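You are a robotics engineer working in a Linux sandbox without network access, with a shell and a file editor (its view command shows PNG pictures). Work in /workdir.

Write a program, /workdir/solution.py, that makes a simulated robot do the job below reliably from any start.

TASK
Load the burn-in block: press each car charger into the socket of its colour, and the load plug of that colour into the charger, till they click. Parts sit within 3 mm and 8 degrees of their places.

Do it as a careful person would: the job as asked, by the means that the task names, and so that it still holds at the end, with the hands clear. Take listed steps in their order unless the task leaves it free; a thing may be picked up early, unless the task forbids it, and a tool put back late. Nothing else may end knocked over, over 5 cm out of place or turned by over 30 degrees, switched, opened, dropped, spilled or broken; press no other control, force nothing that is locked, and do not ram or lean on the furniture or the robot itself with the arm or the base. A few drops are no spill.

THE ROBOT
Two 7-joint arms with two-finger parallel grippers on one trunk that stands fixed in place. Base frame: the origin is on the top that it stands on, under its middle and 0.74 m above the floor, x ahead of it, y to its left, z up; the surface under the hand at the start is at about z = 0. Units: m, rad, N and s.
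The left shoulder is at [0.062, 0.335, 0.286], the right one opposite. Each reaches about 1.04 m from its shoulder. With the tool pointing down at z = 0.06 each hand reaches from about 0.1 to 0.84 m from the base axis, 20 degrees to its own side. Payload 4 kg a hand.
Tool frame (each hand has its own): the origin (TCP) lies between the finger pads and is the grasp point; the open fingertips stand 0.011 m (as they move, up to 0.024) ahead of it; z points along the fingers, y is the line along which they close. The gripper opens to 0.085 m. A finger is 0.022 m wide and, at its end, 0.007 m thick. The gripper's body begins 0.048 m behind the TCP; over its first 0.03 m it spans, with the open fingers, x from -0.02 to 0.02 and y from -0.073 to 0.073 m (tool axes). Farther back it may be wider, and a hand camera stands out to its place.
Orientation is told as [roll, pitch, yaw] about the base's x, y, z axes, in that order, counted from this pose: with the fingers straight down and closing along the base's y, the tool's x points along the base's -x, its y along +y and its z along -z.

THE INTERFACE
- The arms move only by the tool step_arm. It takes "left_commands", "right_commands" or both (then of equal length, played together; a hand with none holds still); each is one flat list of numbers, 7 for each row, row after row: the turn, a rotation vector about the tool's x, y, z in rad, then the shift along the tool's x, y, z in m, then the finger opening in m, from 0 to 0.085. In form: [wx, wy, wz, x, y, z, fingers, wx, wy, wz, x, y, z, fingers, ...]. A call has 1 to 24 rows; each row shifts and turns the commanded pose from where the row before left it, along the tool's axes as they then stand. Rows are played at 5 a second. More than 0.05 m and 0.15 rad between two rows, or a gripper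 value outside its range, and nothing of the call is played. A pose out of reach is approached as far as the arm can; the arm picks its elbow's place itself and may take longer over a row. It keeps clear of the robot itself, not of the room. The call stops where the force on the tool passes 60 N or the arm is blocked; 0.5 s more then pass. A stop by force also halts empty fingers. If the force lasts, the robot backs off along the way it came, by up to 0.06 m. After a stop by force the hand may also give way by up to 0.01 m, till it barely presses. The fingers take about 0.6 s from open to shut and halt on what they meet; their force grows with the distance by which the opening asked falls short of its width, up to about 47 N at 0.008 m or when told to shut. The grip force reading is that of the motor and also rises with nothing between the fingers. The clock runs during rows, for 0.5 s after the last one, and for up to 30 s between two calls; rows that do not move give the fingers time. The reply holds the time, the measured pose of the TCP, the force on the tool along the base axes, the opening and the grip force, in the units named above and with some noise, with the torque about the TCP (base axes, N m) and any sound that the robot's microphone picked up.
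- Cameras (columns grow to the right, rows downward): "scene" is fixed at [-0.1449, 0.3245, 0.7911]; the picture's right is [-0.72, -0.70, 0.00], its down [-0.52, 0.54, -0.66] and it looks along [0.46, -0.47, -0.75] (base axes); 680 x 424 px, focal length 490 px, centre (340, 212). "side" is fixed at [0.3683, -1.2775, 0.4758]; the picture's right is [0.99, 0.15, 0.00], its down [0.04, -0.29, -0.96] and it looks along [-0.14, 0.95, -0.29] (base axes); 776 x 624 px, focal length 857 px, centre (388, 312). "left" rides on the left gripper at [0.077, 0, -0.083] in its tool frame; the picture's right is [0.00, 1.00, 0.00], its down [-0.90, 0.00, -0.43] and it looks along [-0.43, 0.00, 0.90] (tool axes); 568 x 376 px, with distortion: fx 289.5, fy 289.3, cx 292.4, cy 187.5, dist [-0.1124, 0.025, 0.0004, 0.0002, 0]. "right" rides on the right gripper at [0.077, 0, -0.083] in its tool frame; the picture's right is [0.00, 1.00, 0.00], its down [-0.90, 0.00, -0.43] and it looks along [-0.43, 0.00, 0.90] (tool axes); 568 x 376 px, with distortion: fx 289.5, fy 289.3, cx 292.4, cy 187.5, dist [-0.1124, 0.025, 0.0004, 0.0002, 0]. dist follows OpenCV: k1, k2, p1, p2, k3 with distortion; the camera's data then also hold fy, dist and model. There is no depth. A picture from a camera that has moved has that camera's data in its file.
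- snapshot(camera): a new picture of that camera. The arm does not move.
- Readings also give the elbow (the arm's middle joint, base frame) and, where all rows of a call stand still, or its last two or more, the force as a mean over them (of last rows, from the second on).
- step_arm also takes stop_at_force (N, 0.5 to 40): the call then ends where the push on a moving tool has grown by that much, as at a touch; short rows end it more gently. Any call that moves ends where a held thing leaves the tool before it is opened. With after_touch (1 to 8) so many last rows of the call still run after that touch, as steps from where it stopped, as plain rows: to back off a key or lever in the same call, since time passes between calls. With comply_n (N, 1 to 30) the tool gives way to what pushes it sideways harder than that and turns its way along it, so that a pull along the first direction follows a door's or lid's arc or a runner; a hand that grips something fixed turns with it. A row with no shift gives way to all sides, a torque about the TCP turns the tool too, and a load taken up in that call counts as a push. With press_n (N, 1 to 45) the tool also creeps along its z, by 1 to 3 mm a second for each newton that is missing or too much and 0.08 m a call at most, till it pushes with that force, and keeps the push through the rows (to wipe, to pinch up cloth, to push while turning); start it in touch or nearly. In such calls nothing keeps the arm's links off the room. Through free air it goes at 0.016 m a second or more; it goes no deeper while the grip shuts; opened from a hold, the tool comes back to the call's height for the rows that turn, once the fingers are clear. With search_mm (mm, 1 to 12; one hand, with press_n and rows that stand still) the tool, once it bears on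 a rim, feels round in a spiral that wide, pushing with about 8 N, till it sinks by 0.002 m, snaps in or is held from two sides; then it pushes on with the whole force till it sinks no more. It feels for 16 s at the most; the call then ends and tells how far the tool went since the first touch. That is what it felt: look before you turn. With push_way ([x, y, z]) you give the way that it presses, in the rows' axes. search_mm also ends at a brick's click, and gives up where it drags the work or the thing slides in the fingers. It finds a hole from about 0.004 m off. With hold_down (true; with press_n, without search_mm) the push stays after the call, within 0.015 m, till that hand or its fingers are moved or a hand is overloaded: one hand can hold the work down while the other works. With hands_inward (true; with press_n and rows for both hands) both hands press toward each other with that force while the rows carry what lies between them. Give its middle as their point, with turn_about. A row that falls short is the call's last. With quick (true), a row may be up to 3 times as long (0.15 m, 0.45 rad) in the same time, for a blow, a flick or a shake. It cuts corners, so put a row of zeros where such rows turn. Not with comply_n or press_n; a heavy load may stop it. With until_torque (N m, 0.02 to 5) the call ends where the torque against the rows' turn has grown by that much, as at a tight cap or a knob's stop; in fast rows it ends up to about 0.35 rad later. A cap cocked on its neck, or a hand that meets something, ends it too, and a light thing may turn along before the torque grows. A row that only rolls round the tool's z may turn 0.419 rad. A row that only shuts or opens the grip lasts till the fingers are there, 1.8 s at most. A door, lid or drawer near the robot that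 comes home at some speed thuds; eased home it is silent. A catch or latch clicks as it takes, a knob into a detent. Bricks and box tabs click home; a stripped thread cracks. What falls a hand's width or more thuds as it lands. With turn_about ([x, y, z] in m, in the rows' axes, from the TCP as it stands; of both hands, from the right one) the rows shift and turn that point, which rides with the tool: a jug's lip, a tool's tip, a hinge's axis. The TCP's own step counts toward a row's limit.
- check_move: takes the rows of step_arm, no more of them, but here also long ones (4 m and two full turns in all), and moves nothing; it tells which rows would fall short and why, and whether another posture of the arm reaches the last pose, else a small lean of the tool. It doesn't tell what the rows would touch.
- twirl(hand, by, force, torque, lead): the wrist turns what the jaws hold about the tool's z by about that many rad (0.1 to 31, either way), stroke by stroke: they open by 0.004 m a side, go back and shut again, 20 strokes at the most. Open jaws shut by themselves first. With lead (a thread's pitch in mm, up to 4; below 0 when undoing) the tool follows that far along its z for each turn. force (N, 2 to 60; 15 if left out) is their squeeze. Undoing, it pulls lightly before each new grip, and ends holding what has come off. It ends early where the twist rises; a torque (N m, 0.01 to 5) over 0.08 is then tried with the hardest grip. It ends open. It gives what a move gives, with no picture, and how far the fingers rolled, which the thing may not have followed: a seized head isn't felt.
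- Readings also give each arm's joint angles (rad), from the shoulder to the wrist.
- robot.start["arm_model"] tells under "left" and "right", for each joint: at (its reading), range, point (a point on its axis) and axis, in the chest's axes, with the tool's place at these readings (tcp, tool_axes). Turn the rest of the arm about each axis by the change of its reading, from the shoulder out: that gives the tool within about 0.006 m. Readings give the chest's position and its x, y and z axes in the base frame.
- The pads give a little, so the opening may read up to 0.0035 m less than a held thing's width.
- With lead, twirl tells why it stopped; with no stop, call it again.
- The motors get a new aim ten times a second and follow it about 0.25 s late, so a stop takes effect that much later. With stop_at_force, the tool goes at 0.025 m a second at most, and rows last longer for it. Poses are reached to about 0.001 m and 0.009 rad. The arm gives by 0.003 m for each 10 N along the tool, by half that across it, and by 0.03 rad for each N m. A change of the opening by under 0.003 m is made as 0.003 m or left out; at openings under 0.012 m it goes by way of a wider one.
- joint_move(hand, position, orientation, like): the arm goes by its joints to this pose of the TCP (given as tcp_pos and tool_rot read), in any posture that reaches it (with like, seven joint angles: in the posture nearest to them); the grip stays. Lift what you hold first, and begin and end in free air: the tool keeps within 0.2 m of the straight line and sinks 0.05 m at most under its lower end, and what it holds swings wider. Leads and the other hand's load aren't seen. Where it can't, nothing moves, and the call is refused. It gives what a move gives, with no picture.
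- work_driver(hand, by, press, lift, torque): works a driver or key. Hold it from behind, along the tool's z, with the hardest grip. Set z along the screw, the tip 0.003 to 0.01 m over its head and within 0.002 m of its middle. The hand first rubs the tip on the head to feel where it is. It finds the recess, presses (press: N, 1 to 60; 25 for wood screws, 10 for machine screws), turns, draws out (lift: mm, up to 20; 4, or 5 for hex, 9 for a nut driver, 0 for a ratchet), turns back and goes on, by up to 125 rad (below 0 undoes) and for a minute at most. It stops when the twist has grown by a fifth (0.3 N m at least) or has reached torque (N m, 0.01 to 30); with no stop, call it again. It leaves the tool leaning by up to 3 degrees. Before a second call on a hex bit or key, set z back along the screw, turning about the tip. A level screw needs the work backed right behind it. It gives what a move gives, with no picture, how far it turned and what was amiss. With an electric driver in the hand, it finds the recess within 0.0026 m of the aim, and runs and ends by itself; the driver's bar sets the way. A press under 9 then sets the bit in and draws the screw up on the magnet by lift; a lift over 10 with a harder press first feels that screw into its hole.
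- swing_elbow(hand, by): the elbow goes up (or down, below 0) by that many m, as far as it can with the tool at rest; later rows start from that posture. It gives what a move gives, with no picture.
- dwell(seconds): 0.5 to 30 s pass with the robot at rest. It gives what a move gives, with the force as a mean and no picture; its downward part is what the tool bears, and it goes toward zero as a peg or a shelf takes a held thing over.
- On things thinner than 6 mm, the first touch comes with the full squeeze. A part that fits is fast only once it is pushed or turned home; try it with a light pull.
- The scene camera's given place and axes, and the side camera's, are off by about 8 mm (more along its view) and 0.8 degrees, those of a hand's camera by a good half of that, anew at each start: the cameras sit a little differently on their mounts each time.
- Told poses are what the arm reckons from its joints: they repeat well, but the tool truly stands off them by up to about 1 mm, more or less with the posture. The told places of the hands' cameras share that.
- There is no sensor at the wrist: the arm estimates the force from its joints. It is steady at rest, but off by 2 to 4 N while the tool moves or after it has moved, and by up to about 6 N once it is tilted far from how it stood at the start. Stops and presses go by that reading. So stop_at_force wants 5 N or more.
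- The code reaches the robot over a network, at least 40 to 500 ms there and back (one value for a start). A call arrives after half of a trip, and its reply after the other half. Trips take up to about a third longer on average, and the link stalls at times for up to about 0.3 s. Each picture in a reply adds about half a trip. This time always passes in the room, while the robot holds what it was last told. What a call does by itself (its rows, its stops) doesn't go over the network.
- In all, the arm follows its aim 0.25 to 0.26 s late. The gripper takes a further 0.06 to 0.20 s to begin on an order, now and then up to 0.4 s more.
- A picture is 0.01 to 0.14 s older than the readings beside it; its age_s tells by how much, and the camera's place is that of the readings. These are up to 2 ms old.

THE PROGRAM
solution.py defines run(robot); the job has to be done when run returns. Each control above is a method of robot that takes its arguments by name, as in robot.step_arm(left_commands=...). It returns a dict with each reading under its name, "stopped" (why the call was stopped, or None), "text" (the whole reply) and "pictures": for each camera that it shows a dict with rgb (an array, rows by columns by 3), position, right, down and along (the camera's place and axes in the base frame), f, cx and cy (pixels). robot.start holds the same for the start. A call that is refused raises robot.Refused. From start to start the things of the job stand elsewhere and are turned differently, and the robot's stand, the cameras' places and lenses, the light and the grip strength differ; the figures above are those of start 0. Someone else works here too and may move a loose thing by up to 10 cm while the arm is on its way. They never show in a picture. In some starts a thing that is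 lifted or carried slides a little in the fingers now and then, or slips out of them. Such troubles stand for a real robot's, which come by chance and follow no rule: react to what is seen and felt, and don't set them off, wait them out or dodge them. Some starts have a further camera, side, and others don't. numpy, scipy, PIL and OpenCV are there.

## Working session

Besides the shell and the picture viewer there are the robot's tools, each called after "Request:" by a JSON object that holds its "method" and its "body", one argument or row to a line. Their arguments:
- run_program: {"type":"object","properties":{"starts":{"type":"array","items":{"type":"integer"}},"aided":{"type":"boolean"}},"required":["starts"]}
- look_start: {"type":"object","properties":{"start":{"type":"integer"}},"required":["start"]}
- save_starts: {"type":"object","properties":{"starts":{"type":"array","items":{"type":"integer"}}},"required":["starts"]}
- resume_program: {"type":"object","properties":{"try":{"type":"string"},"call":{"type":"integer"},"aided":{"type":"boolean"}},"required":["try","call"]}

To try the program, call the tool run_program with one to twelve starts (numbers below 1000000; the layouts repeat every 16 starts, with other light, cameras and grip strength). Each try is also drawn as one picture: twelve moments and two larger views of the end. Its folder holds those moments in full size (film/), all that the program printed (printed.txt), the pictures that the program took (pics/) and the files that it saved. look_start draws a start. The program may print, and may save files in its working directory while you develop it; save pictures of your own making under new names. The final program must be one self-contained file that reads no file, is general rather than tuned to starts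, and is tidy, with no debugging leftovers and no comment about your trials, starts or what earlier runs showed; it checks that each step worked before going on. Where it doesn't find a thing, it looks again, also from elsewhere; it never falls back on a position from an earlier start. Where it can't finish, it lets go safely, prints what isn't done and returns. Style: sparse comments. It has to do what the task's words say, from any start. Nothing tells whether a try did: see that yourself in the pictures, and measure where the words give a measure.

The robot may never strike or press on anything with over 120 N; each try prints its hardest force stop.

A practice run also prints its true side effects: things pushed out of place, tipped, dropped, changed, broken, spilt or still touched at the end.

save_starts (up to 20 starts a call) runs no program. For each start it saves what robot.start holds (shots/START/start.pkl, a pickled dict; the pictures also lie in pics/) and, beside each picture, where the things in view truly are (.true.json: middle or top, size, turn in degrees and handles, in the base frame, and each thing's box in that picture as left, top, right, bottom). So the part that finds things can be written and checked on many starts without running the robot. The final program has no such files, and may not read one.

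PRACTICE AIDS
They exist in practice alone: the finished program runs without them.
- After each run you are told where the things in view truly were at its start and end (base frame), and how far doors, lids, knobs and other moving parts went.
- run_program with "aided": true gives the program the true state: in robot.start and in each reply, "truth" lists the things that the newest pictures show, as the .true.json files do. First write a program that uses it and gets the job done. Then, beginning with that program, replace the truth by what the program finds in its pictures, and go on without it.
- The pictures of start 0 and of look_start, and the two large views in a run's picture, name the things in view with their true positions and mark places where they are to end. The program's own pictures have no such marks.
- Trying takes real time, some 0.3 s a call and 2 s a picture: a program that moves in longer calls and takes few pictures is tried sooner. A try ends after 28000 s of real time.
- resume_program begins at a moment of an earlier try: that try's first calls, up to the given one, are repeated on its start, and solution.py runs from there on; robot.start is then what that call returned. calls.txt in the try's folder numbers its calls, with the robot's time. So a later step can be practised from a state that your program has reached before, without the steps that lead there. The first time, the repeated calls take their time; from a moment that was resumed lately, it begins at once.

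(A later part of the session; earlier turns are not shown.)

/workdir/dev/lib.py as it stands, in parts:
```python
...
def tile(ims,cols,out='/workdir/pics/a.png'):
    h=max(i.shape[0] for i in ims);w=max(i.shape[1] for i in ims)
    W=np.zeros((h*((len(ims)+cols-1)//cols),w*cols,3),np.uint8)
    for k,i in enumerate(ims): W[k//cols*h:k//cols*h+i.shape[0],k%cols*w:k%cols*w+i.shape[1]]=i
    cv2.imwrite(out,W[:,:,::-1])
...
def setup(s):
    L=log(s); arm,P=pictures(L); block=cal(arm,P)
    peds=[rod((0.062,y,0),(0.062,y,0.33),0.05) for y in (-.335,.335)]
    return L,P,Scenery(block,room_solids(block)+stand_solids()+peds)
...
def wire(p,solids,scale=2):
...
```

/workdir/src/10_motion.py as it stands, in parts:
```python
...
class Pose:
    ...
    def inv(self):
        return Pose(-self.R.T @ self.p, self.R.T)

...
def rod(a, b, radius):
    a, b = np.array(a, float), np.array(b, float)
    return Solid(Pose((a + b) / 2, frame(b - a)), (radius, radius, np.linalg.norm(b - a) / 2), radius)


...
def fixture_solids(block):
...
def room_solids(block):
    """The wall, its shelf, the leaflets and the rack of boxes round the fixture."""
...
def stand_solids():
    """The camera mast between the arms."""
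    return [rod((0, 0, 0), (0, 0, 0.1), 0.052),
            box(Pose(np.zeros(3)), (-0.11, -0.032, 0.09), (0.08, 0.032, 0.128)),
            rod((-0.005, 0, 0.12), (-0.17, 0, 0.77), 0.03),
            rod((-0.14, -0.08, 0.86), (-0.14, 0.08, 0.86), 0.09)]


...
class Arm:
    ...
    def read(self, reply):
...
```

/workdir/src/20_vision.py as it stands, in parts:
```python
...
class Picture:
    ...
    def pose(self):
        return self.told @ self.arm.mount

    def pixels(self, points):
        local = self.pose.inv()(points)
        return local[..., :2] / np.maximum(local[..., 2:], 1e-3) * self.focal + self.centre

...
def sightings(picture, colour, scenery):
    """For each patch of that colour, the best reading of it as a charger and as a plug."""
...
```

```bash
          ((0.05, 0, 0.16), np.pi / 2, 0.3), ((0.03, -0.2, 0.2), 0, 0.5), ((0.02, 0, 0.2), 0, 0.5),
          ((0, 0.22, 0.2), 0, 0.5)]
FURTHER = [((0.14, 0.15, 0.24), np.pi, 0.3), ((0.14, -0.15, 0.24), np.pi, 0.3), ((-0.02, 0.15, 0.22), np.pi, -0.2),
           ((-0.02, 0.3, 0.24), np.pi, -0.1), ((-0.02, -0.3, 0.22), np.pi, -0.3), ((0.05, 0, 0.16), -np.pi / 2, 0.3)]


class Station:
    """What is known of the bench, and the moves that are made on it."""

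    def __init__(self, robot):
        self.robot = robot
        self.arm, self.idle = Arm(robot, "right"), Arm(robot, "left")
        self.block = self.scenery = self.held = None
        self.fixed, self.leads, self.misfires = [], [], []
        self.sockets, self.seated = {}, {}

    # -- looking

    def update(self, without=None):
        """Gives the arm its obstacles: the room, what is in the sockets, and the loose parts but one."""
        solids = self.fixed + [s for (shape, _), pose in self.seated.items() for s in shape.solids(pose)]
        for lead in best_apart(self.leads):
            if lead.merit > 0.55 and not (without and lead.near(without, 0.03)):
                solids += lead.shape.solids(lead.pose)
        self.arm.obstacles = Obstacles(solids)

    def snapshot(self):
        reply = self.robot.snapshot(camera=self.arm.name)
        self.arm.read(reply)
        return Picture(reply["pictures"][self.arm.name], self.arm)

    def note(self, picture):
        """Drops the leads that this picture belies and adds those that it shows."""
        def gone(lead):
            pixels = picture.pixels(lead.pose(np.outer([-0.006, 0.004, 0.014], UP)))
            return (picture.sees(pixels).all() and self.scenery.in_sight(lead.pose.p[None], picture.pose.p).all()
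                    and sample(picture.patches(lead.colour), pixels[None]).min() < 0.7)

        def loose(lead):
            return all(np.linalg.norm(lead.pose.p - pose.p) > 0.03 for pose in self.seated.values())

        new = [s for colour in COLOURS for s in sightings(picture, colour, self.scenery) if loose(s)]
        self.leads = best_apart([lead for lead in self.leads if not gone(lead)] + new, by_shape=True)
        self.update()
        return new

    def forget(self, part):
        self.leads = [lead for lead in self.leads if not lead.near(part, 0.03)]

    def lookouts(self, places, origin):
        for position, yaw, pitch in places:
            try:
                self.arm.go(origin @ tool_at(position, yaw, pitch))
            except Setback:
                continue
            yield self.snapshot()

    def prepare(self):
        """Parks the idle arm, finds the block, calibrates the camera on it and notes where the parts lie."""
        arm, idle = self.arm, self.idle
        stand = stand_solids() + [arm.pedestal(), idle.pedestal()]
        for each in (arm, idle):
            each.slide(Pose(np.array([min(each.pose.p[0], 0.42), each.pose.p[1], 0.26]), each.pose.R), step=0.04)
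        idle.obstacles = Obstacles(unseen_solids() + stand + arm.solids())
        idle.go(tool_at((0.12, 0.72, 0.27), 0.5, 0))
        stand += idle.solids()
        arm.obstacles = Obstacles(unseen_solids() + stand)

        pictures, rings, row = [], [], None
        for picture in self.lookouts(SWEEP, Pose(np.zeros(3))):
            pictures.append(picture)
            rings += [(picture, *ring) for ring in rings_in(picture).items()]
            row = socket_row(rings)
            if row:
                break
        else:
            raise Setback("the burn-in block was not found")
        block, places = row
        arm.obstacles = Obstacles(fixture_solids(block) + room_solids(block) + stand)
        for picture in self.lookouts(SURVEY, block):
            pictures.append(picture)
            rings += [(picture, *ring) for ring in rings_in(picture).items()]
        self.block = block = calibrate(arm, rings, block, places)
        self.sockets = {colour: block @ Pose(np.array([0, y, 0]), turn(UP, np.pi / 2)) for colour, y in places.items()}
        self.fixed = fixture_solids(block) + room_solids(block) + stand
        self.scenery = Scenery(block, room_solids(block) + stand)
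        for picture in pictures:
            self.note(picture)

    def view(self, target, earlier=(), distance=0.18, slant=0.45):
        """Takes a picture of `target` at about that slant, from a direction unlike that of earlier pictures."""
        arm, options = self.arm, []
        for yaw, pitch, roll in itertools.product(np.arange(12) * np.pi / 6, (0.45, 0.15, -0.15, -0.45, 0.75),
                                                  (0, 0.4, -0.4)):
            R = turn(UP, yaw) @ turn((0, 1, 0), pitch) @ turn((1, 0, 0), roll) @ TOOL_DOWN
            camera = arm.camera_pose(Pose(np.zeros(3), R))
            swing = Rotation.from_matrix(R @ arm.pose.R.T).magnitude()
            for side, height in itertools.product((0, 0.4, -0.4), (-0.15, -0.35, 0.05)):
                ray = camera.R @ unit([side, height, 1])
                if all(ray @ unit(target - picture.pose.p) < 0.8 for picture in earlier):
                    cost = 3 * abs(np.arccos(-ray[2]) - slant) + 0.4 * abs(side) + abs(height + 0.15) + 0.4 * swing
                    options.append((cost, Pose(target - ray * distance - camera.p, R), ray))
        good = []
        for cost, pose, ray in sorted(options, key=lambda option: option[0]):
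            line = target - np.outer(np.linspace(0.04, distance, 15), ray)
            if arm.hand_gap(pose, WIDE_OPEN) > 0.02 and arm.obstacles.gap(line) > 0.012:
                choice = arm.posture(pose)
                if choice:
                    good.append((cost + 0.4 * choice[0], pose, choice[1]))
            if len(good) == 12:
                break
        if not good:
            raise Setback("no place to look from")
        if arm.opening < WIDE_OPEN and not self.held:
            arm.fingers(WIDE_OPEN)
        arm.travel(*min(good, key=lambda option: option[0])[1:])
        return self.snapshot()

    def study(self, lead):
        """Looks closely at a lead till it is plain what lies there and how."""
        pictures, part = [], None
        for _ in range(3):
            self.update()
            pictures.append(self.view((part or lead).pose.p, pictures))
            self.forget(lead)
            here = [s for s in self.note(pictures[-1]) if s.near(lead, 0.035)]
            found = [examine(pictures, guess, self.scenery) for guess in here + [part] if guess]
            if not found:
                return None
            part = max(found, key=lambda s: s.merit)
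            if part.sure and part.merit > (0.75 if len(pictures) == 1 else 0.6):
                self.forget(part)
                self.leads.append(part)
                return part
        return None

    def find(self, shape, colour):
        ruled_out = []
        for picture in itertools.chain([None], self.lookouts(SURVEY + FURTHER, self.block), [None]):
            if picture:
                self.note(picture)
            for _ in range(3):
                leads = [lead for lead in self.leads if lead.colour == colour and not any(map(lead.near, ruled_out))]
                leads = [lead for lead in leads if lead.shape is shape and lead.merit > (0.7 if picture else 0.35)
                         and not any(lead.near(other) and other.merit > lead.merit + 0.25 for other in leads)]
                if not leads:
                    break
                lead = max(leads, key=lambda s: s.merit)
                part = self.study(lead)
                if part and part.shape is shape:
                    return part
                ruled_out.append(lead)
        raise Setback("it was not found")

    # -- planning

    def room_to_grip(self, tool, grip, opening):
        """The fingers' clearance at the sides as they come down and shut, or None if they would touch."""
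        arm = self.arm
        if min(arm.hand_gap(tool, w, loaded=False) for w in (grip.width, opening)) < 0.001:
            return None
        if arm.body_gap(tool) < 0.006:
            return None
        gap = min(arm.hand_gap(tool.shifted(z * UP), opening, loaded=False) for z in (0.004, 0.02, 0.04, HOVER))
        return gap if gap > 0.0015 else None

    def ways_in(self, shape, colour, grip):
        """Poses of the part at its socket that this grip allows, each with the cost and joints of its approach."""
        arm, socket = self.arm, self.sockets[colour]
        if shape is PLUG:
            home = self.seated.get((CHARGER, colour), socket.shifted(HOME_Z[CHARGER] * UP))
            home, yaws = home.shifted((HOME_Z[PLUG] - HOME_Z[CHARGER]) * UP), (0, np.pi)
        else:
            home, yaws = socket.shifted(RESTING_Z * UP), np.arange(12) * np.pi / 6
        for yaw in yaws:
            pose = home @ Pose(np.zeros(3), turn(UP, yaw))
            tool = pose @ grip.tool
            if arm.hand_gap(tool, grip.width + 0.012, loaded=False) > 0.003 and arm.body_gap(tool) > 0.015:
                choice = arm.posture(tool.shifted(HOVER * UP), tool, tool.shifted(-0.015 * UP))
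                if choice:
                    yield choice[0] + 3 * abs(tool.R[:, 2] @ self.block.R[:, 1]), pose, choice[1]

    def plan_pick(self, part, direct_only=False):
        """The best grip on a part: one that can plug it in, else one to set it down elsewhere."""
        arm, upright = self.arm, part.pose.R[2, 2] > 0.7
        trusted = part.flat or upright or part.shape.round
        options = []
        for grip in top_grips(part.shape) if upright else lying_grips(part.shape):
            if trusted if grip.direct else not direct_only:
                tool = part.pose @ grip.tool
                failed = sum(np.trace(tool.R.T @ m.R) > 2.8 and np.linalg.norm(tool.p - m.p) < 0.03
                             for m in self.misfires)
                options.append((grip.cost + 2.5 * (not grip.direct) + 1.5 * failed, grip, tool))
        best = None
        for cost, grip, tool in sorted(options, key=lambda option: option[0]):
            if best and (direct_only or cost > best.cost):
                break
            rooms = [(self.room_to_grip(tool, grip, grip.width + spare), spare) for spare in (0.016, 0.011, 0.007)]
            rooms = [(min(gap, spare / 2 - 0.001), spare) for gap, spare in rooms if gap]
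            if not rooms:
                continue
            gap, spare = max(rooms)
            cost += 700 * max(0.0, 0.005 - gap)
            if best and cost > best.cost:
                continue
            choice = arm.posture(tool.shifted(HOVER * UP), tool)
            if choice and (not grip.direct or any(self.ways_in(part.shape, part.colour, grip))):
                cost += 0.15 * choice[0]
                if not best or cost < best.cost:
                    best = Pick(cost, grip, grip.width + spare, choice[1])
        return best

    def plan_lay(self, shape, colour, grip):
        """A free place on the mat where the held part can be laid and picked up again to be plugged in."""
        arm, options = self.arm, []
        others = [lead.pose.p for lead in self.leads if lead.merit > 0.55]
        for x, y in itertools.product((0.125, 0.16), np.arange(-0.15, 0.16, 0.05)):
            at = self.block((x, y, MAT_Z))
            crowding = max([0.0] + [0.11 - np.linalg.norm(at - p) for p in others])
            for heading in np.arange(12) * np.pi / 6:
                for roll in np.arange(-3, 4) * 0.26 if shape.round else (0.0, np.pi):
                    pose = shape.lying(at, heading, at[2]).nudged([0, 0, 0, 0, 0, roll])
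                    tool = (pose @ grip.tool).shifted(0.001 * UP)
                    swing = Rotation.from_matrix(tool.R @ arm.pose.R.T).magnitude()
                    cost = 40 * crowding + 0.3 * swing + 2 * np.linalg.norm(tool.p - arm.pose.p) + tool.R[2, 2]
                    options.append((cost + 3 * abs(tool.R[2, 1]), pose, tool))
        unfit = set()
        for _, pose, tool in sorted(options, key=lambda option: option[0]):
            place = tuple(np.round([*pose.p, *pose.R[:, 2]], 3))
            if place in unfit or arm.obstacles.gap(pose(shape.points) + 0.02 * UP) < 0.012:
                continue
            tool = next((t for t in (tool.shifted(z * UP) for z in (0, 0.002, 0.004))
                         if self.room_to_grip(t, grip, grip.width + 0.012)), None)
            choice = tool and arm.posture(tool.shifted(HOVER * UP), tool)
            if choice:
                laid = Sighting(shape, colour, Pose(pose.p, frame(pose.R[:, 2], UP)), 1.0, flat=True)
                again = self.plan_pick(laid, direct_only=True)
                if again and again.cost < 0.8:
                    return laid, tool, choice[1]
                unfit.add(place)
        raise Setback("there is no free place to lay it")

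    # -- handling

    def descend(self, tool, force=10):
        """Comes straight down to `tool`, gently over the last stretch."""
        arm = self.arm
        return (arm.slide(tool.shifted(0.03 * UP), step=0.015, stop_at_force=25)
                and arm.slide(tool, step=0.005, stop_at_force=force))

    def rise(self, height=HOVER):
        self.arm.slide(self.arm.aim.shifted(height * UP), step=0.015)

    def shut_on(self, width):
        self.arm.fingers(0.0)
        if abs(self.arm.width - width) > 0.0035:
            self.arm.fingers(max(self.arm.width, width) + 0.012)
            raise Setback("the grip missed")

    def let_go(self):
        """Eases off, opens the fingers a little and lifts the hand away."""
        arm = self.arm
        arm.slide(arm.pose, rows=2)
        arm.fingers(arm.width + 0.012)
        self.held, arm.load = None, np.empty((0, 3))
        self.rise()

    def pick(self, part):
        arm = self.arm
        self.update(without=part)
        plan = self.plan_pick(part)
        if not plan:
            raise Setback("there is no way to grip it")
        arm.travel((part.pose @ plan.grip.tool).shifted(HOVER * UP), plan.joints)

        picture = self.snapshot()
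        pose, merit = fit_pose([picture], part.shape, part.colour, part.pose, FLAT, self.scenery)
        if merit < 0.4 or np.abs(pose(part.shape.points) - part.pose(part.shape.points)).max() > 0.006:
            self.forget(part)
            self.note(picture)
            self.misfires.append(part.pose @ plan.grip.tool)
            raise Setback("it is no longer where it was")
        tool = pose @ plan.grip.tool
        self.misfires.append(tool)
        arm.fingers(plan.opening)
        if not self.descend(tool) and arm.pose.p[2] > tool.p[2] + 0.0025:
            raise Setback("the fingers met something on the way down")
        arm.settle(tool)
        self.shut_on(plan.grip.width)

        # The pads have squared the part up and centred it between them.
        inside, planned = arm.pose.inv() @ pose, plan.grip.tool.inv()
        in_hand = Pose(inside.p * [1, 0, 1] + planned.p * [0, 1, 0], planned.R)
        self.held = part.shape, part.colour, Grip(0.0, in_hand.inv(), arm.width, plan.grip.direct)
        arm.load = in_hand(part.shape.points)
        self.forget(part)
        self.update()
        self.rise()
        self.check_hold()
        self.misfires.pop()

    def check_hold(self):
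        if abs(self.arm.width - self.held[2].width) > 0.003:
            raise Setback("it slipped in the fingers")

    def lay_down(self):
        shape, colour, grip = self.held
        laid, tool, joints = self.plan_lay(shape, colour, grip)
        self.arm.travel(tool.shifted(HOVER * UP), joints)
        self.check_hold()
        self.descend(tool, force=6)
        self.let_go()
        self.leads.append(laid)

    def fetch(self, shape, colour):
        """Ends with the part in a grip that can plug it in, after laying it down once if need be."""
        for _ in range(3):
            self.pick(self.find(shape, colour))
            if self.held[2].direct:
                return
            self.lay_down()
        raise Setback("no grip on it suits")

    def bring(self):
        """Carries the held part over its socket; gives its pose when it is in."""
        shape, colour, grip = self.held
        way = min(self.ways_in(shape, colour, grip), key=lambda way: way[0], default=None)
        if not way:
            raise Setback("its socket can't be reached")
        self.arm.travel((way[1] @ grip.tool).shifted(HOVER * UP), way[2])
        self.check_hold()
        return way[1]

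    def press(self, home_z, limit=50):
        """Pushes straight down till it clicks or resists with `limit`; tells whether it clicked."""
        arm, idle_force = self.arm, self.arm.force[2]
        arm.sounds.clear()
        while not arm.sounds and arm.force[2] - idle_force < limit - 3 and arm.pose.p[2] > home_z - 0.004:
            push = min(0.003, 0.00025 * (limit - arm.force[2] + idle_force))
            if not arm.slide(arm.aim.shifted(-push * UP), rows=2) or arm.aim.p[2] < home_z - 0.025:
                break
            trace("press", self, home_z)
        return any("snap" in sound or "click" in sound for sound in arm.sounds)

    def read_slot(self, colour, centre_z):
        """Looks at the charger in a socket; gives its pose if its face is at the height that goes with `centre_z`."""
        top, pictures = self.sockets[colour].p + (centre_z + 0.03) * UP, []
        for _ in range(2):
            pictures.append(self.view(top, pictures, distance=0.15, slant=0.4))
            slot, score = find_slot(pictures[-1], top)
            trace("slot", self, (slot, score, top))
            if score > 0.6 and np.linalg.norm(slot.p - top) < 0.0035:
                return slot.shifted(-0.03 * UP)
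        return None

    def drop_in_charger(self, colour):
        self.fetch(CHARGER, colour)
        tool = self.bring() @ self.held[2].tool
        trace("hover", self, None)
        self.arm.slide(tool.shifted(0.042 * UP), step=0.015)
        self.arm.settle(tool.shifted(0.042 * UP))
        self.arm.slide(self.arm.aim.shifted(-0.042 * UP), step=0.005, stop_at_force=8)
        trace("dropped", self, tool)
        if self.arm.pose.p[2] > tool.p[2] + 0.008:
            raise Setback("it did not enter its socket")
        self.let_go()
        self.seated[CHARGER, colour] = self.sockets[colour].shifted(RESTING_Z * UP)
        self.update()

    def press_charger(self, colour, seen):
        """Takes the resting charger from above, turns its slot along the row and presses it home."""
        arm, socket = self.arm, self.sockets[colour]
        del self.seated[CHARGER, colour]
        self.update()
        self.seated[CHARGER, colour] = seen
        options = []
        twist = wrap(angle_about(UP, seen.R[:, 0], socket.R[:, 0]), np.pi)
        for grip, spin in itertools.product(top_grips(CHARGER), (twist, twist - np.copysign(np.pi, twist))):
            start = socket.shifted(RESTING_Z * UP) @ Pose(np.zeros(3), turn(UP, -spin)) @ grip.tool
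            options.append((grip.cost + abs(spin), grip, spin, start))
        best = None
        for cost, grip, spin, start in sorted(options, key=lambda option: option[0]):
            if best and cost > best[0]:
                break
            turning = [socket.shifted(RESTING_Z * UP) @ Pose(np.zeros(3), turn(UP, -spin * s)) @ grip.tool
                       for s in (1, 0.66, 0.33, 0)]
            home = socket.shifted(HOME_Z[CHARGER] * UP) @ grip.tool
            if min(arm.hand_gap(t, 0.04) for t in turning + [home]) < 0.003:
                continue
            choice = arm.posture(start.shifted(0.04 * UP), *turning, home.shifted(-0.012 * UP))
            if choice and (not best or cost + 0.3 * choice[0] < best[0]):
                best = cost + 0.3 * choice[0], turning, home, choice[1]
        if not best:
            raise Setback("its socket can't be reached from above")
        _, turning, home, joints = best
        self.update()
        arm.travel(turning[0].shifted(0.04 * UP), joints)
        arm.fingers(0.04)
        if not self.descend(turning[0]):
            raise Setback("the fingers met something on the way down")
        arm.settle(turning[0])
        self.shut_on(CHARGER.size[0])
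        for tool in turning[1:]:
            arm.slide(tool.shifted(0.002 * UP))
        trace("turned", self, None)
        clicked = self.press(home.p[2])
        trace("pressed", self, clicked)
        self.let_go()
        self.seated[CHARGER, colour] = socket.shifted(HOME_Z[CHARGER] * UP)
        self.update()
        return clicked

    def load_charger(self, colour):
        if (CHARGER, colour) not in self.seated:
            self.drop_in_charger(colour)
        seen = self.read_slot(colour, RESTING_Z)
        if not seen:
            del self.seated[CHARGER, colour]
            raise Setback("it is not in its socket")
        clicked = self.press_charger(colour, seen)
        seen = self.read_slot(colour, HOME_Z[CHARGER])
        if not (clicked and seen):
            raise Setback("it did not click home")
        self.seated[CHARGER, colour] = Pose(self.seated[CHARGER, colour].p, seen.R)

    def load_plug(self, colour):
        arm = self.arm
        self.fetch(PLUG, colour)
        home = self.bring()
        tool = home @ self.held[2].tool
        trace("hover", self, None)
        for miss in (0, 0.003, -0.003, 0.006, -0.006):
            above = tool.shifted(0.0125 * UP + miss * home.R[:, 1])
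            arm.slide(above, step=0.015, stop_at_force=15)
            arm.settle(above)
            trace("above", self, above)
            clicked = self.press(tool.p[2])
            trace("pressed", self, clicked)
            if clicked:
                break
            arm.slide(arm.pose.shifted(0.005 * UP))
        else:
            raise Setback("it did not enter the slot")
        self.let_go()
        self.seated[PLUG, colour] = home
        self.update()

    def recover(self):
        """Leaves the hand empty, open and in free air."""
        arm = self.arm
        if self.held and arm.width < 0.006:
            self.held, arm.load = None, np.empty((0, 3))
        if not self.held and arm.opening == 0:
            arm.fingers(arm.width + 0.012)
        self.update()
        if arm.hand_gap(arm.pose) < 0.03:
            self.rise(0.06)
        if self.held:
            self.lay_down()


def run(robot):
    station = Station(robot)
    steps = [(shape, colour) for shape in (CHARGER, PLUG) for colour in COLOURS]
    station.prepare()
    trace("prepared", station, None)
    for _ in range(4):
        for shape, colour in list(steps):
            if shape is PLUG and (CHARGER, colour) in steps:
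                continue
            try:
                (station.load_charger if shape is CHARGER else station.load_plug)(colour)
                steps.remove((shape, colour))
            except Setback as setback:
                print(f"{colour} {shape.name}: {setback}")
                station.recover()
    for shape, colour in steps:
        print(f"Not done: the {colour} {shape.name}.")
E
cat > dev/plan.py <<'E'
exec(open('/workdir/dev/lib.py').read())
import time
class R: pass
def station(s):
    L,P,sc=setup(s)
    r=R(); r.start=pickle.load(open(f'/workdir/shots/{s}/start.pkl','rb'))
    st=Station(r); st.arm.mount=P[0].arm.mount
    st.idle.obstacles=Obstacles(unseen_solids()); p=tool_at((0.12,0.72,0.27),0.5,0)
    st.idle.q=st.idle.posture(p)[1]; st.idle.pose=p
    stand=stand_solids()+[st.arm.pedestal(),st.idle.pedestal()]+st.idle.solids()
    b=st.block=sc.block; st.scenery=sc
    st.sockets={c:b@Pose(np.array([0,y,0]),turn(UP,np.pi/2)) for c,y in OFF.items()}
    st.fixed=fixture_solids(b)+room_solids(b)+stand
    parts=[]
    for i in range(12,28,2):
        c=np.array(L[i]['tag']['centre'])
        S=[x for p in P[i:i+2] for col in COLOURS for x in sightings(p,col,sc) if np.linalg.norm(x.pose.p[:2]-c[:2])<0.025]
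        e=max((examine(P[i:i+2],g,sc) for g in best_apart(S,True)),key=lambda x:x.merit); e.truth=L[i]['tag']
        parts.append(e)
    st.leads=parts
    return st,parts
def describe(pl,part):
    g=pl.grip; z=g.tool.R[:,2]
    return f"{'D' if g.direct else 'stage'} cost {pl.cost:.1f} w{g.width*1000:.0f}+{(pl.opening-g.width)*1000:.0f} lean {np.degrees(np.arcsin(-z[2])):.0f} side {np.degrees(np.arcsin(-z[0])):.0f} cam {'up' if (part.pose@g.tool).R[2,0]>0 else 'down'}"
if __name__=='__main__':
  for s in map(int,sys.argv[1:]):
    st,parts=station(s); print('start',s)
    for part in sorted(parts,key=lambda p:(p.shape is PLUG,COLOURS.index(p.colour))):
        t0=time.time(); st.update(without=part); pl=st.plan_pick(part); t1=time.time()
        txt=describe(pl,part) if pl else 'NONE'
        if pl:
            st.forget(part); st.update()
            if not pl.grip.direct:
                st.arm.q=pl.joints; st.arm.pose=(part.pose@pl.grip.tool).shifted(HOVER*UP)
                try: laid,tool,q=st.plan_lay(part.shape,part.colour,pl.grip); txt+=f" -> {np.round(st.block.inv()(laid.pose.p)[:2],2)} {np.round(laid.pose.R[:2,2],1)}"
                except Setback as e: txt+=' NOLAY'
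            st.seated[part.shape,part.colour]=st.sockets[part.colour].shifted(HOME_Z[part.shape]*UP)
        ok=part.shape.name in part.truth['name'] and part.flat==(part.truth['tilt'] in (84,85,90)) and part.sure
        print(f"  {part.colour[0]}{part.shape.name[0]} {'' if ok else '?? flat=%d sure=%d tilt %d'%(part.flat,part.sure,part.truth['tilt'])} m{part.merit:.2f} {txt} [{t1-t0:.1f} {time.time()-t1:.1f}s]")
E
(python3 dev/plan.py 0 1 2 3 4 5 6 7 > /tmp/p1.txt 2>&1 &  python3 dev/plan.py 8 9 10 11 12 13 14 15 > /tmp/p2.txt 2>&1; wait); cat /tmp/p1.txt /tmp/p2.txt
```

```text
start 0
  rc  m0.97 D cost 0.8 w26+16 lean 45 side -0 cam up [0.5 0.0s]
  wc  m0.96 D cost 0.7 w26+16 lean 36 side -0 cam down [0.4 0.0s]
  bc  m0.95 D cost 1.0 w26+16 lean 36 side 16 cam up [0.5 0.0s]
  yc  m0.91 stage cost 4.3 w60+16 lean -0 side 12 cam up -> [0.12 0.15] [ 0.9 -0.5] [1.5 0.2s]
  rp  m0.87 stage cost 3.4 w20+16 lean -36 side -0 cam up -> [0.16 0.1 ] [-0.9  0.5] [0.4 0.6s]
  wp  m0.80 D cost 0.4 w20+16 lean 45 side -0 cam down [0.2 0.0s]
  bp  m0.92 stage cost 2.6 w20+16 lean -0 side -0 cam up -> [ 0.16 -0.15] [-0.5 -0.9] [0.1 0.4s]
  yp  m0.88 D cost 0.4 w20+16 lean 45 side -0 cam up [0.1 0.0s]
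start 1
  rc  m0.94 D cost 0.3 w26+16 lean 45 side -0 cam down [0.2 0.0s]
  wc  m0.83 stage cost 3.6 w21+16 lean -0 side -0 cam up -> [0.12 0.15] [ 0.9 -0.5] [1.0 0.7s]
  bc  m0.90 stage cost 2.6 w26+16 lean -0 side -0 cam down -> [0.12 0.15] [-0.9  0.5] [0.3 0.2s]
  yc  m0.86 stage cost 6.0 w26+7 lean 12 side 10 cam up -> [0.12 0.15] [0.5 0.9] [1.8 0.2s]
  rp  m0.90 D cost 0.5 w20+16 lean 45 side -0 cam down [0.2 0.0s]
  wp  m0.77 stage cost 4.3 w43+16 lean -0 side 12 cam down -> [ 0.12 -0.05] [-0. -1.] [0.9 0.1s]
  bp  m0.86 stage cost 2.6 w20+16 lean -0 side -0 cam up -> [ 0.16 -0.15] [ 0.9 -0.5] [0.1 0.6s]
  yp  m0.87 stage cost 3.2 w20+16 lean -48 side -0 cam down -> [ 0.12 -0.15] [-0.5 -0.9] [0.3 0.1s]
start 2
  rc  m0.96 D cost 0.6 w26+16 lean 36 side -0 cam down [0.3 0.0s]
  wc  m0.88 stage cost 3.5 w26+11 lean -25 side -0 cam down -> [ 0.12 -0.1 ] [ 0.5 -0.9] [1.2 0.2s]
  bc  m0.98 D cost 0.2 w26+16 lean 45 side -0 cam down [0.1 0.0s]
  yc  m0.93 stage cost 3.6 w26+11 lean -0 side -0 cam down -> [0.12 0.15] [-1.  0.] [1.0 0.2s]
  rp  m0.92 stage cost 2.8 w20+16 lean -0 side -0 cam down -> [ 0.12 -0.15] [-0.5 -0.9] [0.1 0.1s]
  wp  m0.91 D cost 1.0 w20+16 lean 36 side -0 cam up [0.1 0.0s]
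  bp  m0.90 D cost 0.5 w20+16 lean 36 side -0 cam down [0.1 0.0s]
  yp  m0.94 stage cost 3.0 w20+16 lean -25 side -0 cam down -> [ 0.12 -0.15] [-0.5 -0.9] [0.3 1.0s]
start 3
  rc  m0.93 D cost 0.3 w26+16 lean 45 side -0 cam down [0.2 0.0s]
  wc ?? flat=0 sure=1 tilt 85 m0.86 stage cost 2.7 w26+16 lean -0 side -0 cam down -> [0.16 0.1 ] [-0.9  0.5] [0.3 0.4s]
  bc  m0.90 stage cost 3.3 w26+16 lean -12 side 10 cam down -> [0.16 0.1 ] [-0.5 -0.9] [0.8 1.2s]
  yc  m0.90 D cost 0.9 w26+16 lean 36 side -0 cam down [0.4 0.0s]
  rp  m0.92 stage cost 4.5 w20+16 lean 45 side 7 cam up -> [ 0.16 -0.05] [-0.5 -0.9] [1.0 0.1s]
  wp  m0.71 stage cost 4.2 w43+16 lean -0 side -0 cam down -> [ 0.12 -0.1 ] [-0.5 -0.9] [0.9 0.1s]
  bp  m0.86 D cost 2.5 w20+7 lean 45 side -0 cam down [0.1 0.0s]
  yp  m0.88 stage cost 4.0 w20+16 lean 25 side -0 cam up -> [0.12 0.  ] [0.9 0.5] [0.7 0.7s]
start 4
  rc  m0.95 D cost 1.6 w26+16 lean 36 side -8 cam up [0.4 0.0s]
  wc  m0.86 stage cost 3.9 w26+11 lean -0 side -10 cam up -> [0.12 0.1 ] [-0. -1.] [1.4 0.5s]
  bc  m0.90 D cost 1.0 w26+16 lean 36 side -8 cam up [0.2 0.0s]
  yc  m0.89 stage cost 3.7 w21+16 lean -0 side -0 cam up -> [0.16 0.15] [-0.5 -0.9] [1.0 0.6s]
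  rp  m0.81 stage cost 4.3 w43+16 lean -0 side 12 cam down -> [0.12 0.1 ] [-0. -1.] [0.9 0.2s]
  wp  m0.74 D cost 0.8 w20+16 lean 36 side -0 cam up [0.1 0.0s]
  bp  m0.90 D cost 0.1 w20+16 lean 45 side -0 cam down [0.1 0.0s]
  yp  m0.92 stage cost 3.5 w20+11 lean -12 side -0 cam down -> [0.13 0.05] [-0. -1.] [0.6 0.1s]
start 5
  rc  m0.93 D cost 0.3 w26+16 lean 45 side -0 cam down [0.3 0.0s]
  wc  m0.96 D cost 0.8 w26+16 lean 45 side 7 cam up [0.5 0.0s]
  bc  m0.91 stage cost 5.2 w60+16 lean -0 side 12 cam down -> [0.16 0.15] [-1.  0.] [2.1 0.2s]
  yc  m0.91 NONE [1.9 0.0s]
  rp  m0.92 stage cost 3.5 w20+16 lean 45 side -0 cam down -> [ 0.12 -0.1 ] [ 0.5 -0.9] [0.3 0.1s]
  wp  m0.87 D cost 0.1 w20+16 lean 45 side -0 cam down [0.1 0.0s]
  bp  m0.92 D cost 0.6 w20+16 lean 53 side -0 cam down [0.1 0.0s]
  yp  m0.88 NONE [2.8 0.0s]
start 6
  rc  m0.89 D cost 0.1 w26+16 lean 45 side -0 cam up [0.1 0.0s]
  wc  m0.76 D cost 0.9 w26+16 lean 45 side -0 cam up [0.7 0.0s]
  bc  m0.89 D cost 0.1 w26+16 lean 90 side -0 cam down [0.3 0.0s]
  yc  m0.90 stage cost 3.2 w26+16 lean -12 side -10 cam up -> [0.16 0.15] [-0.5  0.9] [0.6 0.2s]
  rp  m0.85 stage cost 4.4 w20+16 lean 12 side -0 cam up -> [ 0.12 -0.05] [ 0.9 -0.5] [1.5 0.1s]
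  wp  m0.81 stage cost 2.8 w20+16 lean -12 side -0 cam up -> [0.16 0.1 ] [-0.9  0.5] [0.2 1.7s]
  bp  m0.86 stage cost 5.6 w43+16 lean -0 side 53 cam down NOLAY [1.4 0.9s]
  yp  m0.85 stage cost 3.6 w20+16 lean -25 side -0 cam down -> [0.12 0.1 ] [-0.9 -0.5] [0.4 0.6s]
start 7
  rc  m0.94 D cost 0.3 w26+16 lean 45 side -0 cam up [0.2 0.0s]
  wc  m0.80 D cost 2.4 w26+7 lean 36 side -0 cam up [0.3 0.0s]
  bc  m0.96 stage cost 3.2 w26+16 lean -12 side -10 cam up -> [0.16 0.15] [-0.9 -0.5] [1.0 0.4s]
  yc  m0.91 stage cost 6.4 w21+7 lean -36 side -0 cam up -> [0.12 0.15] [0.5 0.9] [1.8 0.3s]
  rp  m0.91 stage cost 3.7 w20+16 lean -25 side -0 cam up -> [0.16 0.1 ] [-0.9  0.5] [1.0 2.7s]
  wp  m0.92 stage cost 4.0 w43+16 lean -0 side -12 cam up -> [0.12 0.  ] [0. 1.] [0.6 0.1s]
  bp  m0.87 stage cost 4.3 w43+16 lean -0 side -12 cam down -> [ 0.12 -0.15] [0. 1.] [0.8 0.1s]
  yp  m0.82 stage cost 5.3 w20+16 lean -36 side -0 cam up -> [ 0.12 -0.1 ] [-0. -1.] [1.4 3.4s]
start 8
  rc  m0.95 D cost 0.3 w26+16 lean 45 side -0 cam down [0.2 0.0s]
  wc  m0.86 D cost 2.7 w26+16 lean 36 side -0 cam up [0.4 0.0s]
  bc  m0.95 stage cost 2.9 w26+16 lean -0 side -10 cam up -> [0.12 0.1 ] [-0.5 -0.9] [0.8 0.2s]
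  yc  m0.93 D cost 0.3 w26+16 lean 45 side -0 cam up [0.2 0.0s]
  rp  m0.85 stage cost 4.6 w43+16 lean -0 side 12 cam down -> [ 0.16 -0.15] [-0. -1.] [1.3 0.1s]
  wp  m0.80 D cost 0.1 w20+16 lean 45 side -0 cam down [0.1 0.0s]
  bp ?? flat=0 sure=1 tilt 90 m0.94 stage cost 5.1 w43+16 lean -0 side 36 cam down -> [ 0.12 -0.15] [-0.5 -0.9] [1.4 3.1s]
  yp  m0.92 stage cost 7.9 w20+7 lean 25 side -9 cam down -> [0.13 0.  ] [ 0.9 -0.5] [2.7 0.4s]
start 9
  rc  m0.96 D cost 0.5 w26+16 lean 36 side -0 cam up [0.3 0.0s]
  wc  m0.92 stage cost 3.0 w26+16 lean -12 side -0 cam down -> [0.16 0.15] [-0.5 -0.9] [0.6 0.5s]
  bc  m0.91 stage cost 3.5 w26+16 lean -36 side -0 cam up -> [0.12 0.1 ] [-0.9  0.5] [0.9 1.1s]
  yc  m0.95 stage cost 2.8 w26+16 lean -12 side -0 cam down -> [0.16 0.15] [0.5 0.9] [0.4 0.2s]
  rp  m0.94 stage cost 2.9 w20+16 lean -12 side -0 cam up -> [0.16 0.1 ] [-0.9  0.5] [0.3 1.4s]
  wp  m0.82 D cost 0.3 w20+16 lean 45 side -0 cam up [0.2 0.0s]
  bp  m0.90 D cost 2.4 w20+7 lean 45 side -0 cam down [0.2 0.0s]
  yp  m0.88 D cost 0.2 w20+16 lean 45 side -0 cam up [0.1 0.0s]
start 10
  rc  m0.96 D cost 0.5 w26+16 lean 36 side -0 cam down [0.3 0.0s]
  wc  m0.74 stage cost 4.6 w60+16 lean -0 side -0 cam up -> [0.12 0.15] [1. 0.] [1.8 0.2s]
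  bc  m0.93 D cost 1.1 w26+16 lean 45 side -0 cam up [0.6 0.0s]
  yc  m0.98 D cost 0.2 w26+16 lean 45 side -0 cam up [0.1 0.0s]
  rp  m0.91 NONE [1.7 0.0s]
  wp  m0.97 D cost 1.3 w20+16 lean 36 side -0 cam up [0.2 0.0s]
  bp  m0.91 D cost 0.6 w20+16 lean 36 side -0 cam down [0.3 0.0s]
  yp  m0.89 D cost 1.4 w20+16 lean 36 side -0 cam up [0.2 0.0s]
start 11
  rc  m0.95 D cost 1.1 w26+16 lean 36 side -8 cam up [0.4 0.0s]
  wc  m0.91 stage cost 4.3 w21+11 lean 25 side -0 cam up -> [0.12 0.15] [ 0.5 -0.9] [1.8 0.2s]
  bc  m0.90 stage cost 3.2 w26+16 lean -25 side -0 cam down -> [ 0.12 -0.05] [ 0.5 -0.9] [0.8 0.2s]
  yc  m0.82 NONE [1.7 0.0s]
  rp  m0.85 D cost 0.3 w20+16 lean 45 side -0 cam down [0.2 0.0s]
  wp ?? flat=1 sure=1 tilt 97 m0.78 D cost 0.5 w20+16 lean 45 side -0 cam up [0.1 0.0s]
  bp  m0.95 stage cost 2.8 w20+16 lean -0 side -0 cam down -> [ 0.12 -0.15] [0. 1.] [0.1 0.1s]
  yp  m0.88 stage cost 3.1 w20+16 lean -36 side -0 cam down -> [ 0.12 -0.15] [0. 1.] [0.3 0.1s]
start 12
  rc  m0.96 D cost 0.6 w26+16 lean 36 side -0 cam down [0.5 0.0s]
  wc  m0.93 D cost 0.4 w26+16 lean 45 side -0 cam down [0.4 0.0s]
  bc  m0.84 stage cost 4.3 w26+11 lean 12 side 20 cam up -> [0.16 0.15] [-0.5  0.9] [1.5 0.8s]
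  yc  m0.93 stage cost 3.4 w26+16 lean -48 side -0 cam up -> [0.16 0.15] [0. 1.] [0.7 0.2s]
  rp  m0.84 stage cost 3.9 w20+16 lean -48 side -0 cam down -> [0.16 0.1 ] [0. 1.] [0.6 0.1s]
  wp  m0.85 D cost 0.5 w20+16 lean 45 side -0 cam up [0.1 0.0s]
  bp  m0.89 D cost 0.1 w20+16 lean 45 side -0 cam down [0.1 0.0s]
  yp  m0.88 D cost 0.0 w20+16 lean 45 side -0 cam down [0.1 0.0s]
start 13
  rc  m0.92 D cost 0.3 w26+16 lean 45 side -0 cam up [0.2 0.0s]
  wc  m0.92 stage cost 3.2 w26+16 lean -25 side -0 cam down -> [0.13 0.05] [-0. -1.] [0.8 0.2s]
  bc  m0.93 stage cost 4.8 w21+11 lean -12 side -10 cam down -> [0.12 0.1 ] [-0.9 -0.5] [2.0 0.5s]
  yc  m0.95 stage cost 2.7 w26+16 lean -0 side -0 cam down -> [0.12 0.15] [0. 1.] [0.3 0.2s]
  rp  m0.89 stage cost 3.2 w20+16 lean -25 side -0 cam down -> [0.16 0.05] [-0.9  0.5] [0.4 0.3s]
  wp  m0.84 D cost 0.9 w20+16 lean 36 side -0 cam up [0.1 0.0s]
  bp  m0.91 stage cost 2.5 w20+16 lean -0 side -0 cam up -> [ 0.16 -0.15] [-0.5  0.9] [0.2 1.0s]
  yp  m0.86 stage cost 5.4 w43+16 lean -0 side 36 cam up -> [ 0.13 -0.15] [1. 0.] [1.4 0.1s]
start 14
  rc  m0.93 D cost 1.1 w26+16 lean 36 side -8 cam up [0.4 0.0s]
  wc  m0.88 NONE [2.3 0.0s]
  bc  m0.87 stage cost 3.5 w26+16 lean -36 side -0 cam up -> [0.16 0.05] [-0. -1.] [1.0 0.3s]
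  yc  m0.93 D cost 0.7 w26+16 lean 45 side -7 cam down [0.2 0.0s]
  rp  m0.81 D cost 0.4 w20+16 lean 45 side -0 cam up [0.2 0.0s]
  wp  m0.81 D cost 0.3 w20+16 lean 45 side -0 cam down [0.2 0.0s]
  bp  m0.62 D cost 0.4 w20+16 lean 45 side -0 cam up [0.2 0.0s]
  yp  m0.87 stage cost 3.1 w20+16 lean -12 side -0 cam up -> [ 0.16 -0.15] [-0.9 -0.5] [0.5 2.2s]
start 15
  rc  m0.91 NONE [2.2 0.0s]
  wc  m0.92 stage cost 3.6 w26+16 lean -0 side -10 cam down -> [0.13 0.  ] [-0. -1.] [1.4 0.2s]
  bc  m0.94 D cost 0.5 w26+16 lean 36 side -0 cam down [0.3 0.0s]
  yc  m0.95 D cost 0.5 w26+16 lean 45 side -0 cam up [0.5 0.0s]
  rp  m0.86 stage cost 4.2 w43+16 lean -0 side -12 cam down -> [ 0.12 -0.1 ] [0.9 0.5] [0.8 0.1s]
  wp  m0.74 D cost 0.1 w20+16 lean 45 side -0 cam down [0.1 0.0s]
  bp  m0.88 stage cost 2.6 w20+16 lean -0 side -0 cam down -> [ 0.16 -0.15] [-0.5  0.9] [0.2 0.1s]
  yp  m0.90 stage cost 3.3 w20+16 lean -12 side -0 cam up -> [0.16 0.05] [-0.9  0.5] [0.4 3.3s]
```

```bash
cd /workdir
cat > dev/v9.py <<'E'
exec(open('/workdir/dev/plan.py').read().split("if __name__")[0])
ims=[]
for s,key in ((5,'yc'),(5,'yp'),(10,'rp'),(11,'yc'),(14,'wc'),(15,'rc'),(6,'bp'),(8,'yp'),(7,'yc'),(1,'yc'),(13,'yp'),(7,'yp')):
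    L,P,sc=setup(s)
    for i in range(12,28,2):
        c=np.array(L[i]['tag']['centre'])
        col=dict(y='yellow',r='red',w='white',b='blue')[key[0]]
        if key[1]==L[i]['tag']['name'].split()[1][0] and any(np.linalg.norm(x.pose.p-c)<0.015 for x in sightings(P[i],col,sc)):
            print(s,key,c,np.round(sc.block.inv()(c),3)); u,v=P[i].pixels(c)*1.4
            im=cv2.getRectSubPix(wire(P[i],fixture_solids(sc.block)[2:]+room_solids(sc.block)[-2:]+stand_solids()[:2]+[rod((0.062,-.335,0),(0.062,-.335,0.05),0.05)],1.4),(420,380),(float(u),float(v)))
            cv2.putText(im,f'{s} {key}',(2,14),0,0.6,(255,255,0)); ims.append(im)
tile(ims,4)
E
python3 dev/v9.py
```

```text
5 yc [ 0.31  -0.062  0.024] [0.026 0.267 0.024]
5 yp [ 0.197 -0.434  0.017] [-0.087 -0.105  0.017]
10 rp [ 0.185 -0.204  0.006] [-0.101 -0.073  0.006]
11 yc [0.371 0.227 0.012] [0.086 0.356 0.012]
14 wc [ 0.08  -0.083  0.012] [-0.205  0.147  0.012]
15 rc [0.327 0.038 0.024] [0.043 0.167 0.024]
6 bp [ 0.363 -0.357  0.018] [ 0.078 -0.226  0.019]
7 yc [0.288 0.213 0.012] [0.053 0.343 0.012]
1 yc [0.308 0.045 0.024] [0.023 0.274 0.024]
7 yp [ 0.123 -0.25   0.006] [-0.111 -0.12   0.006]
```

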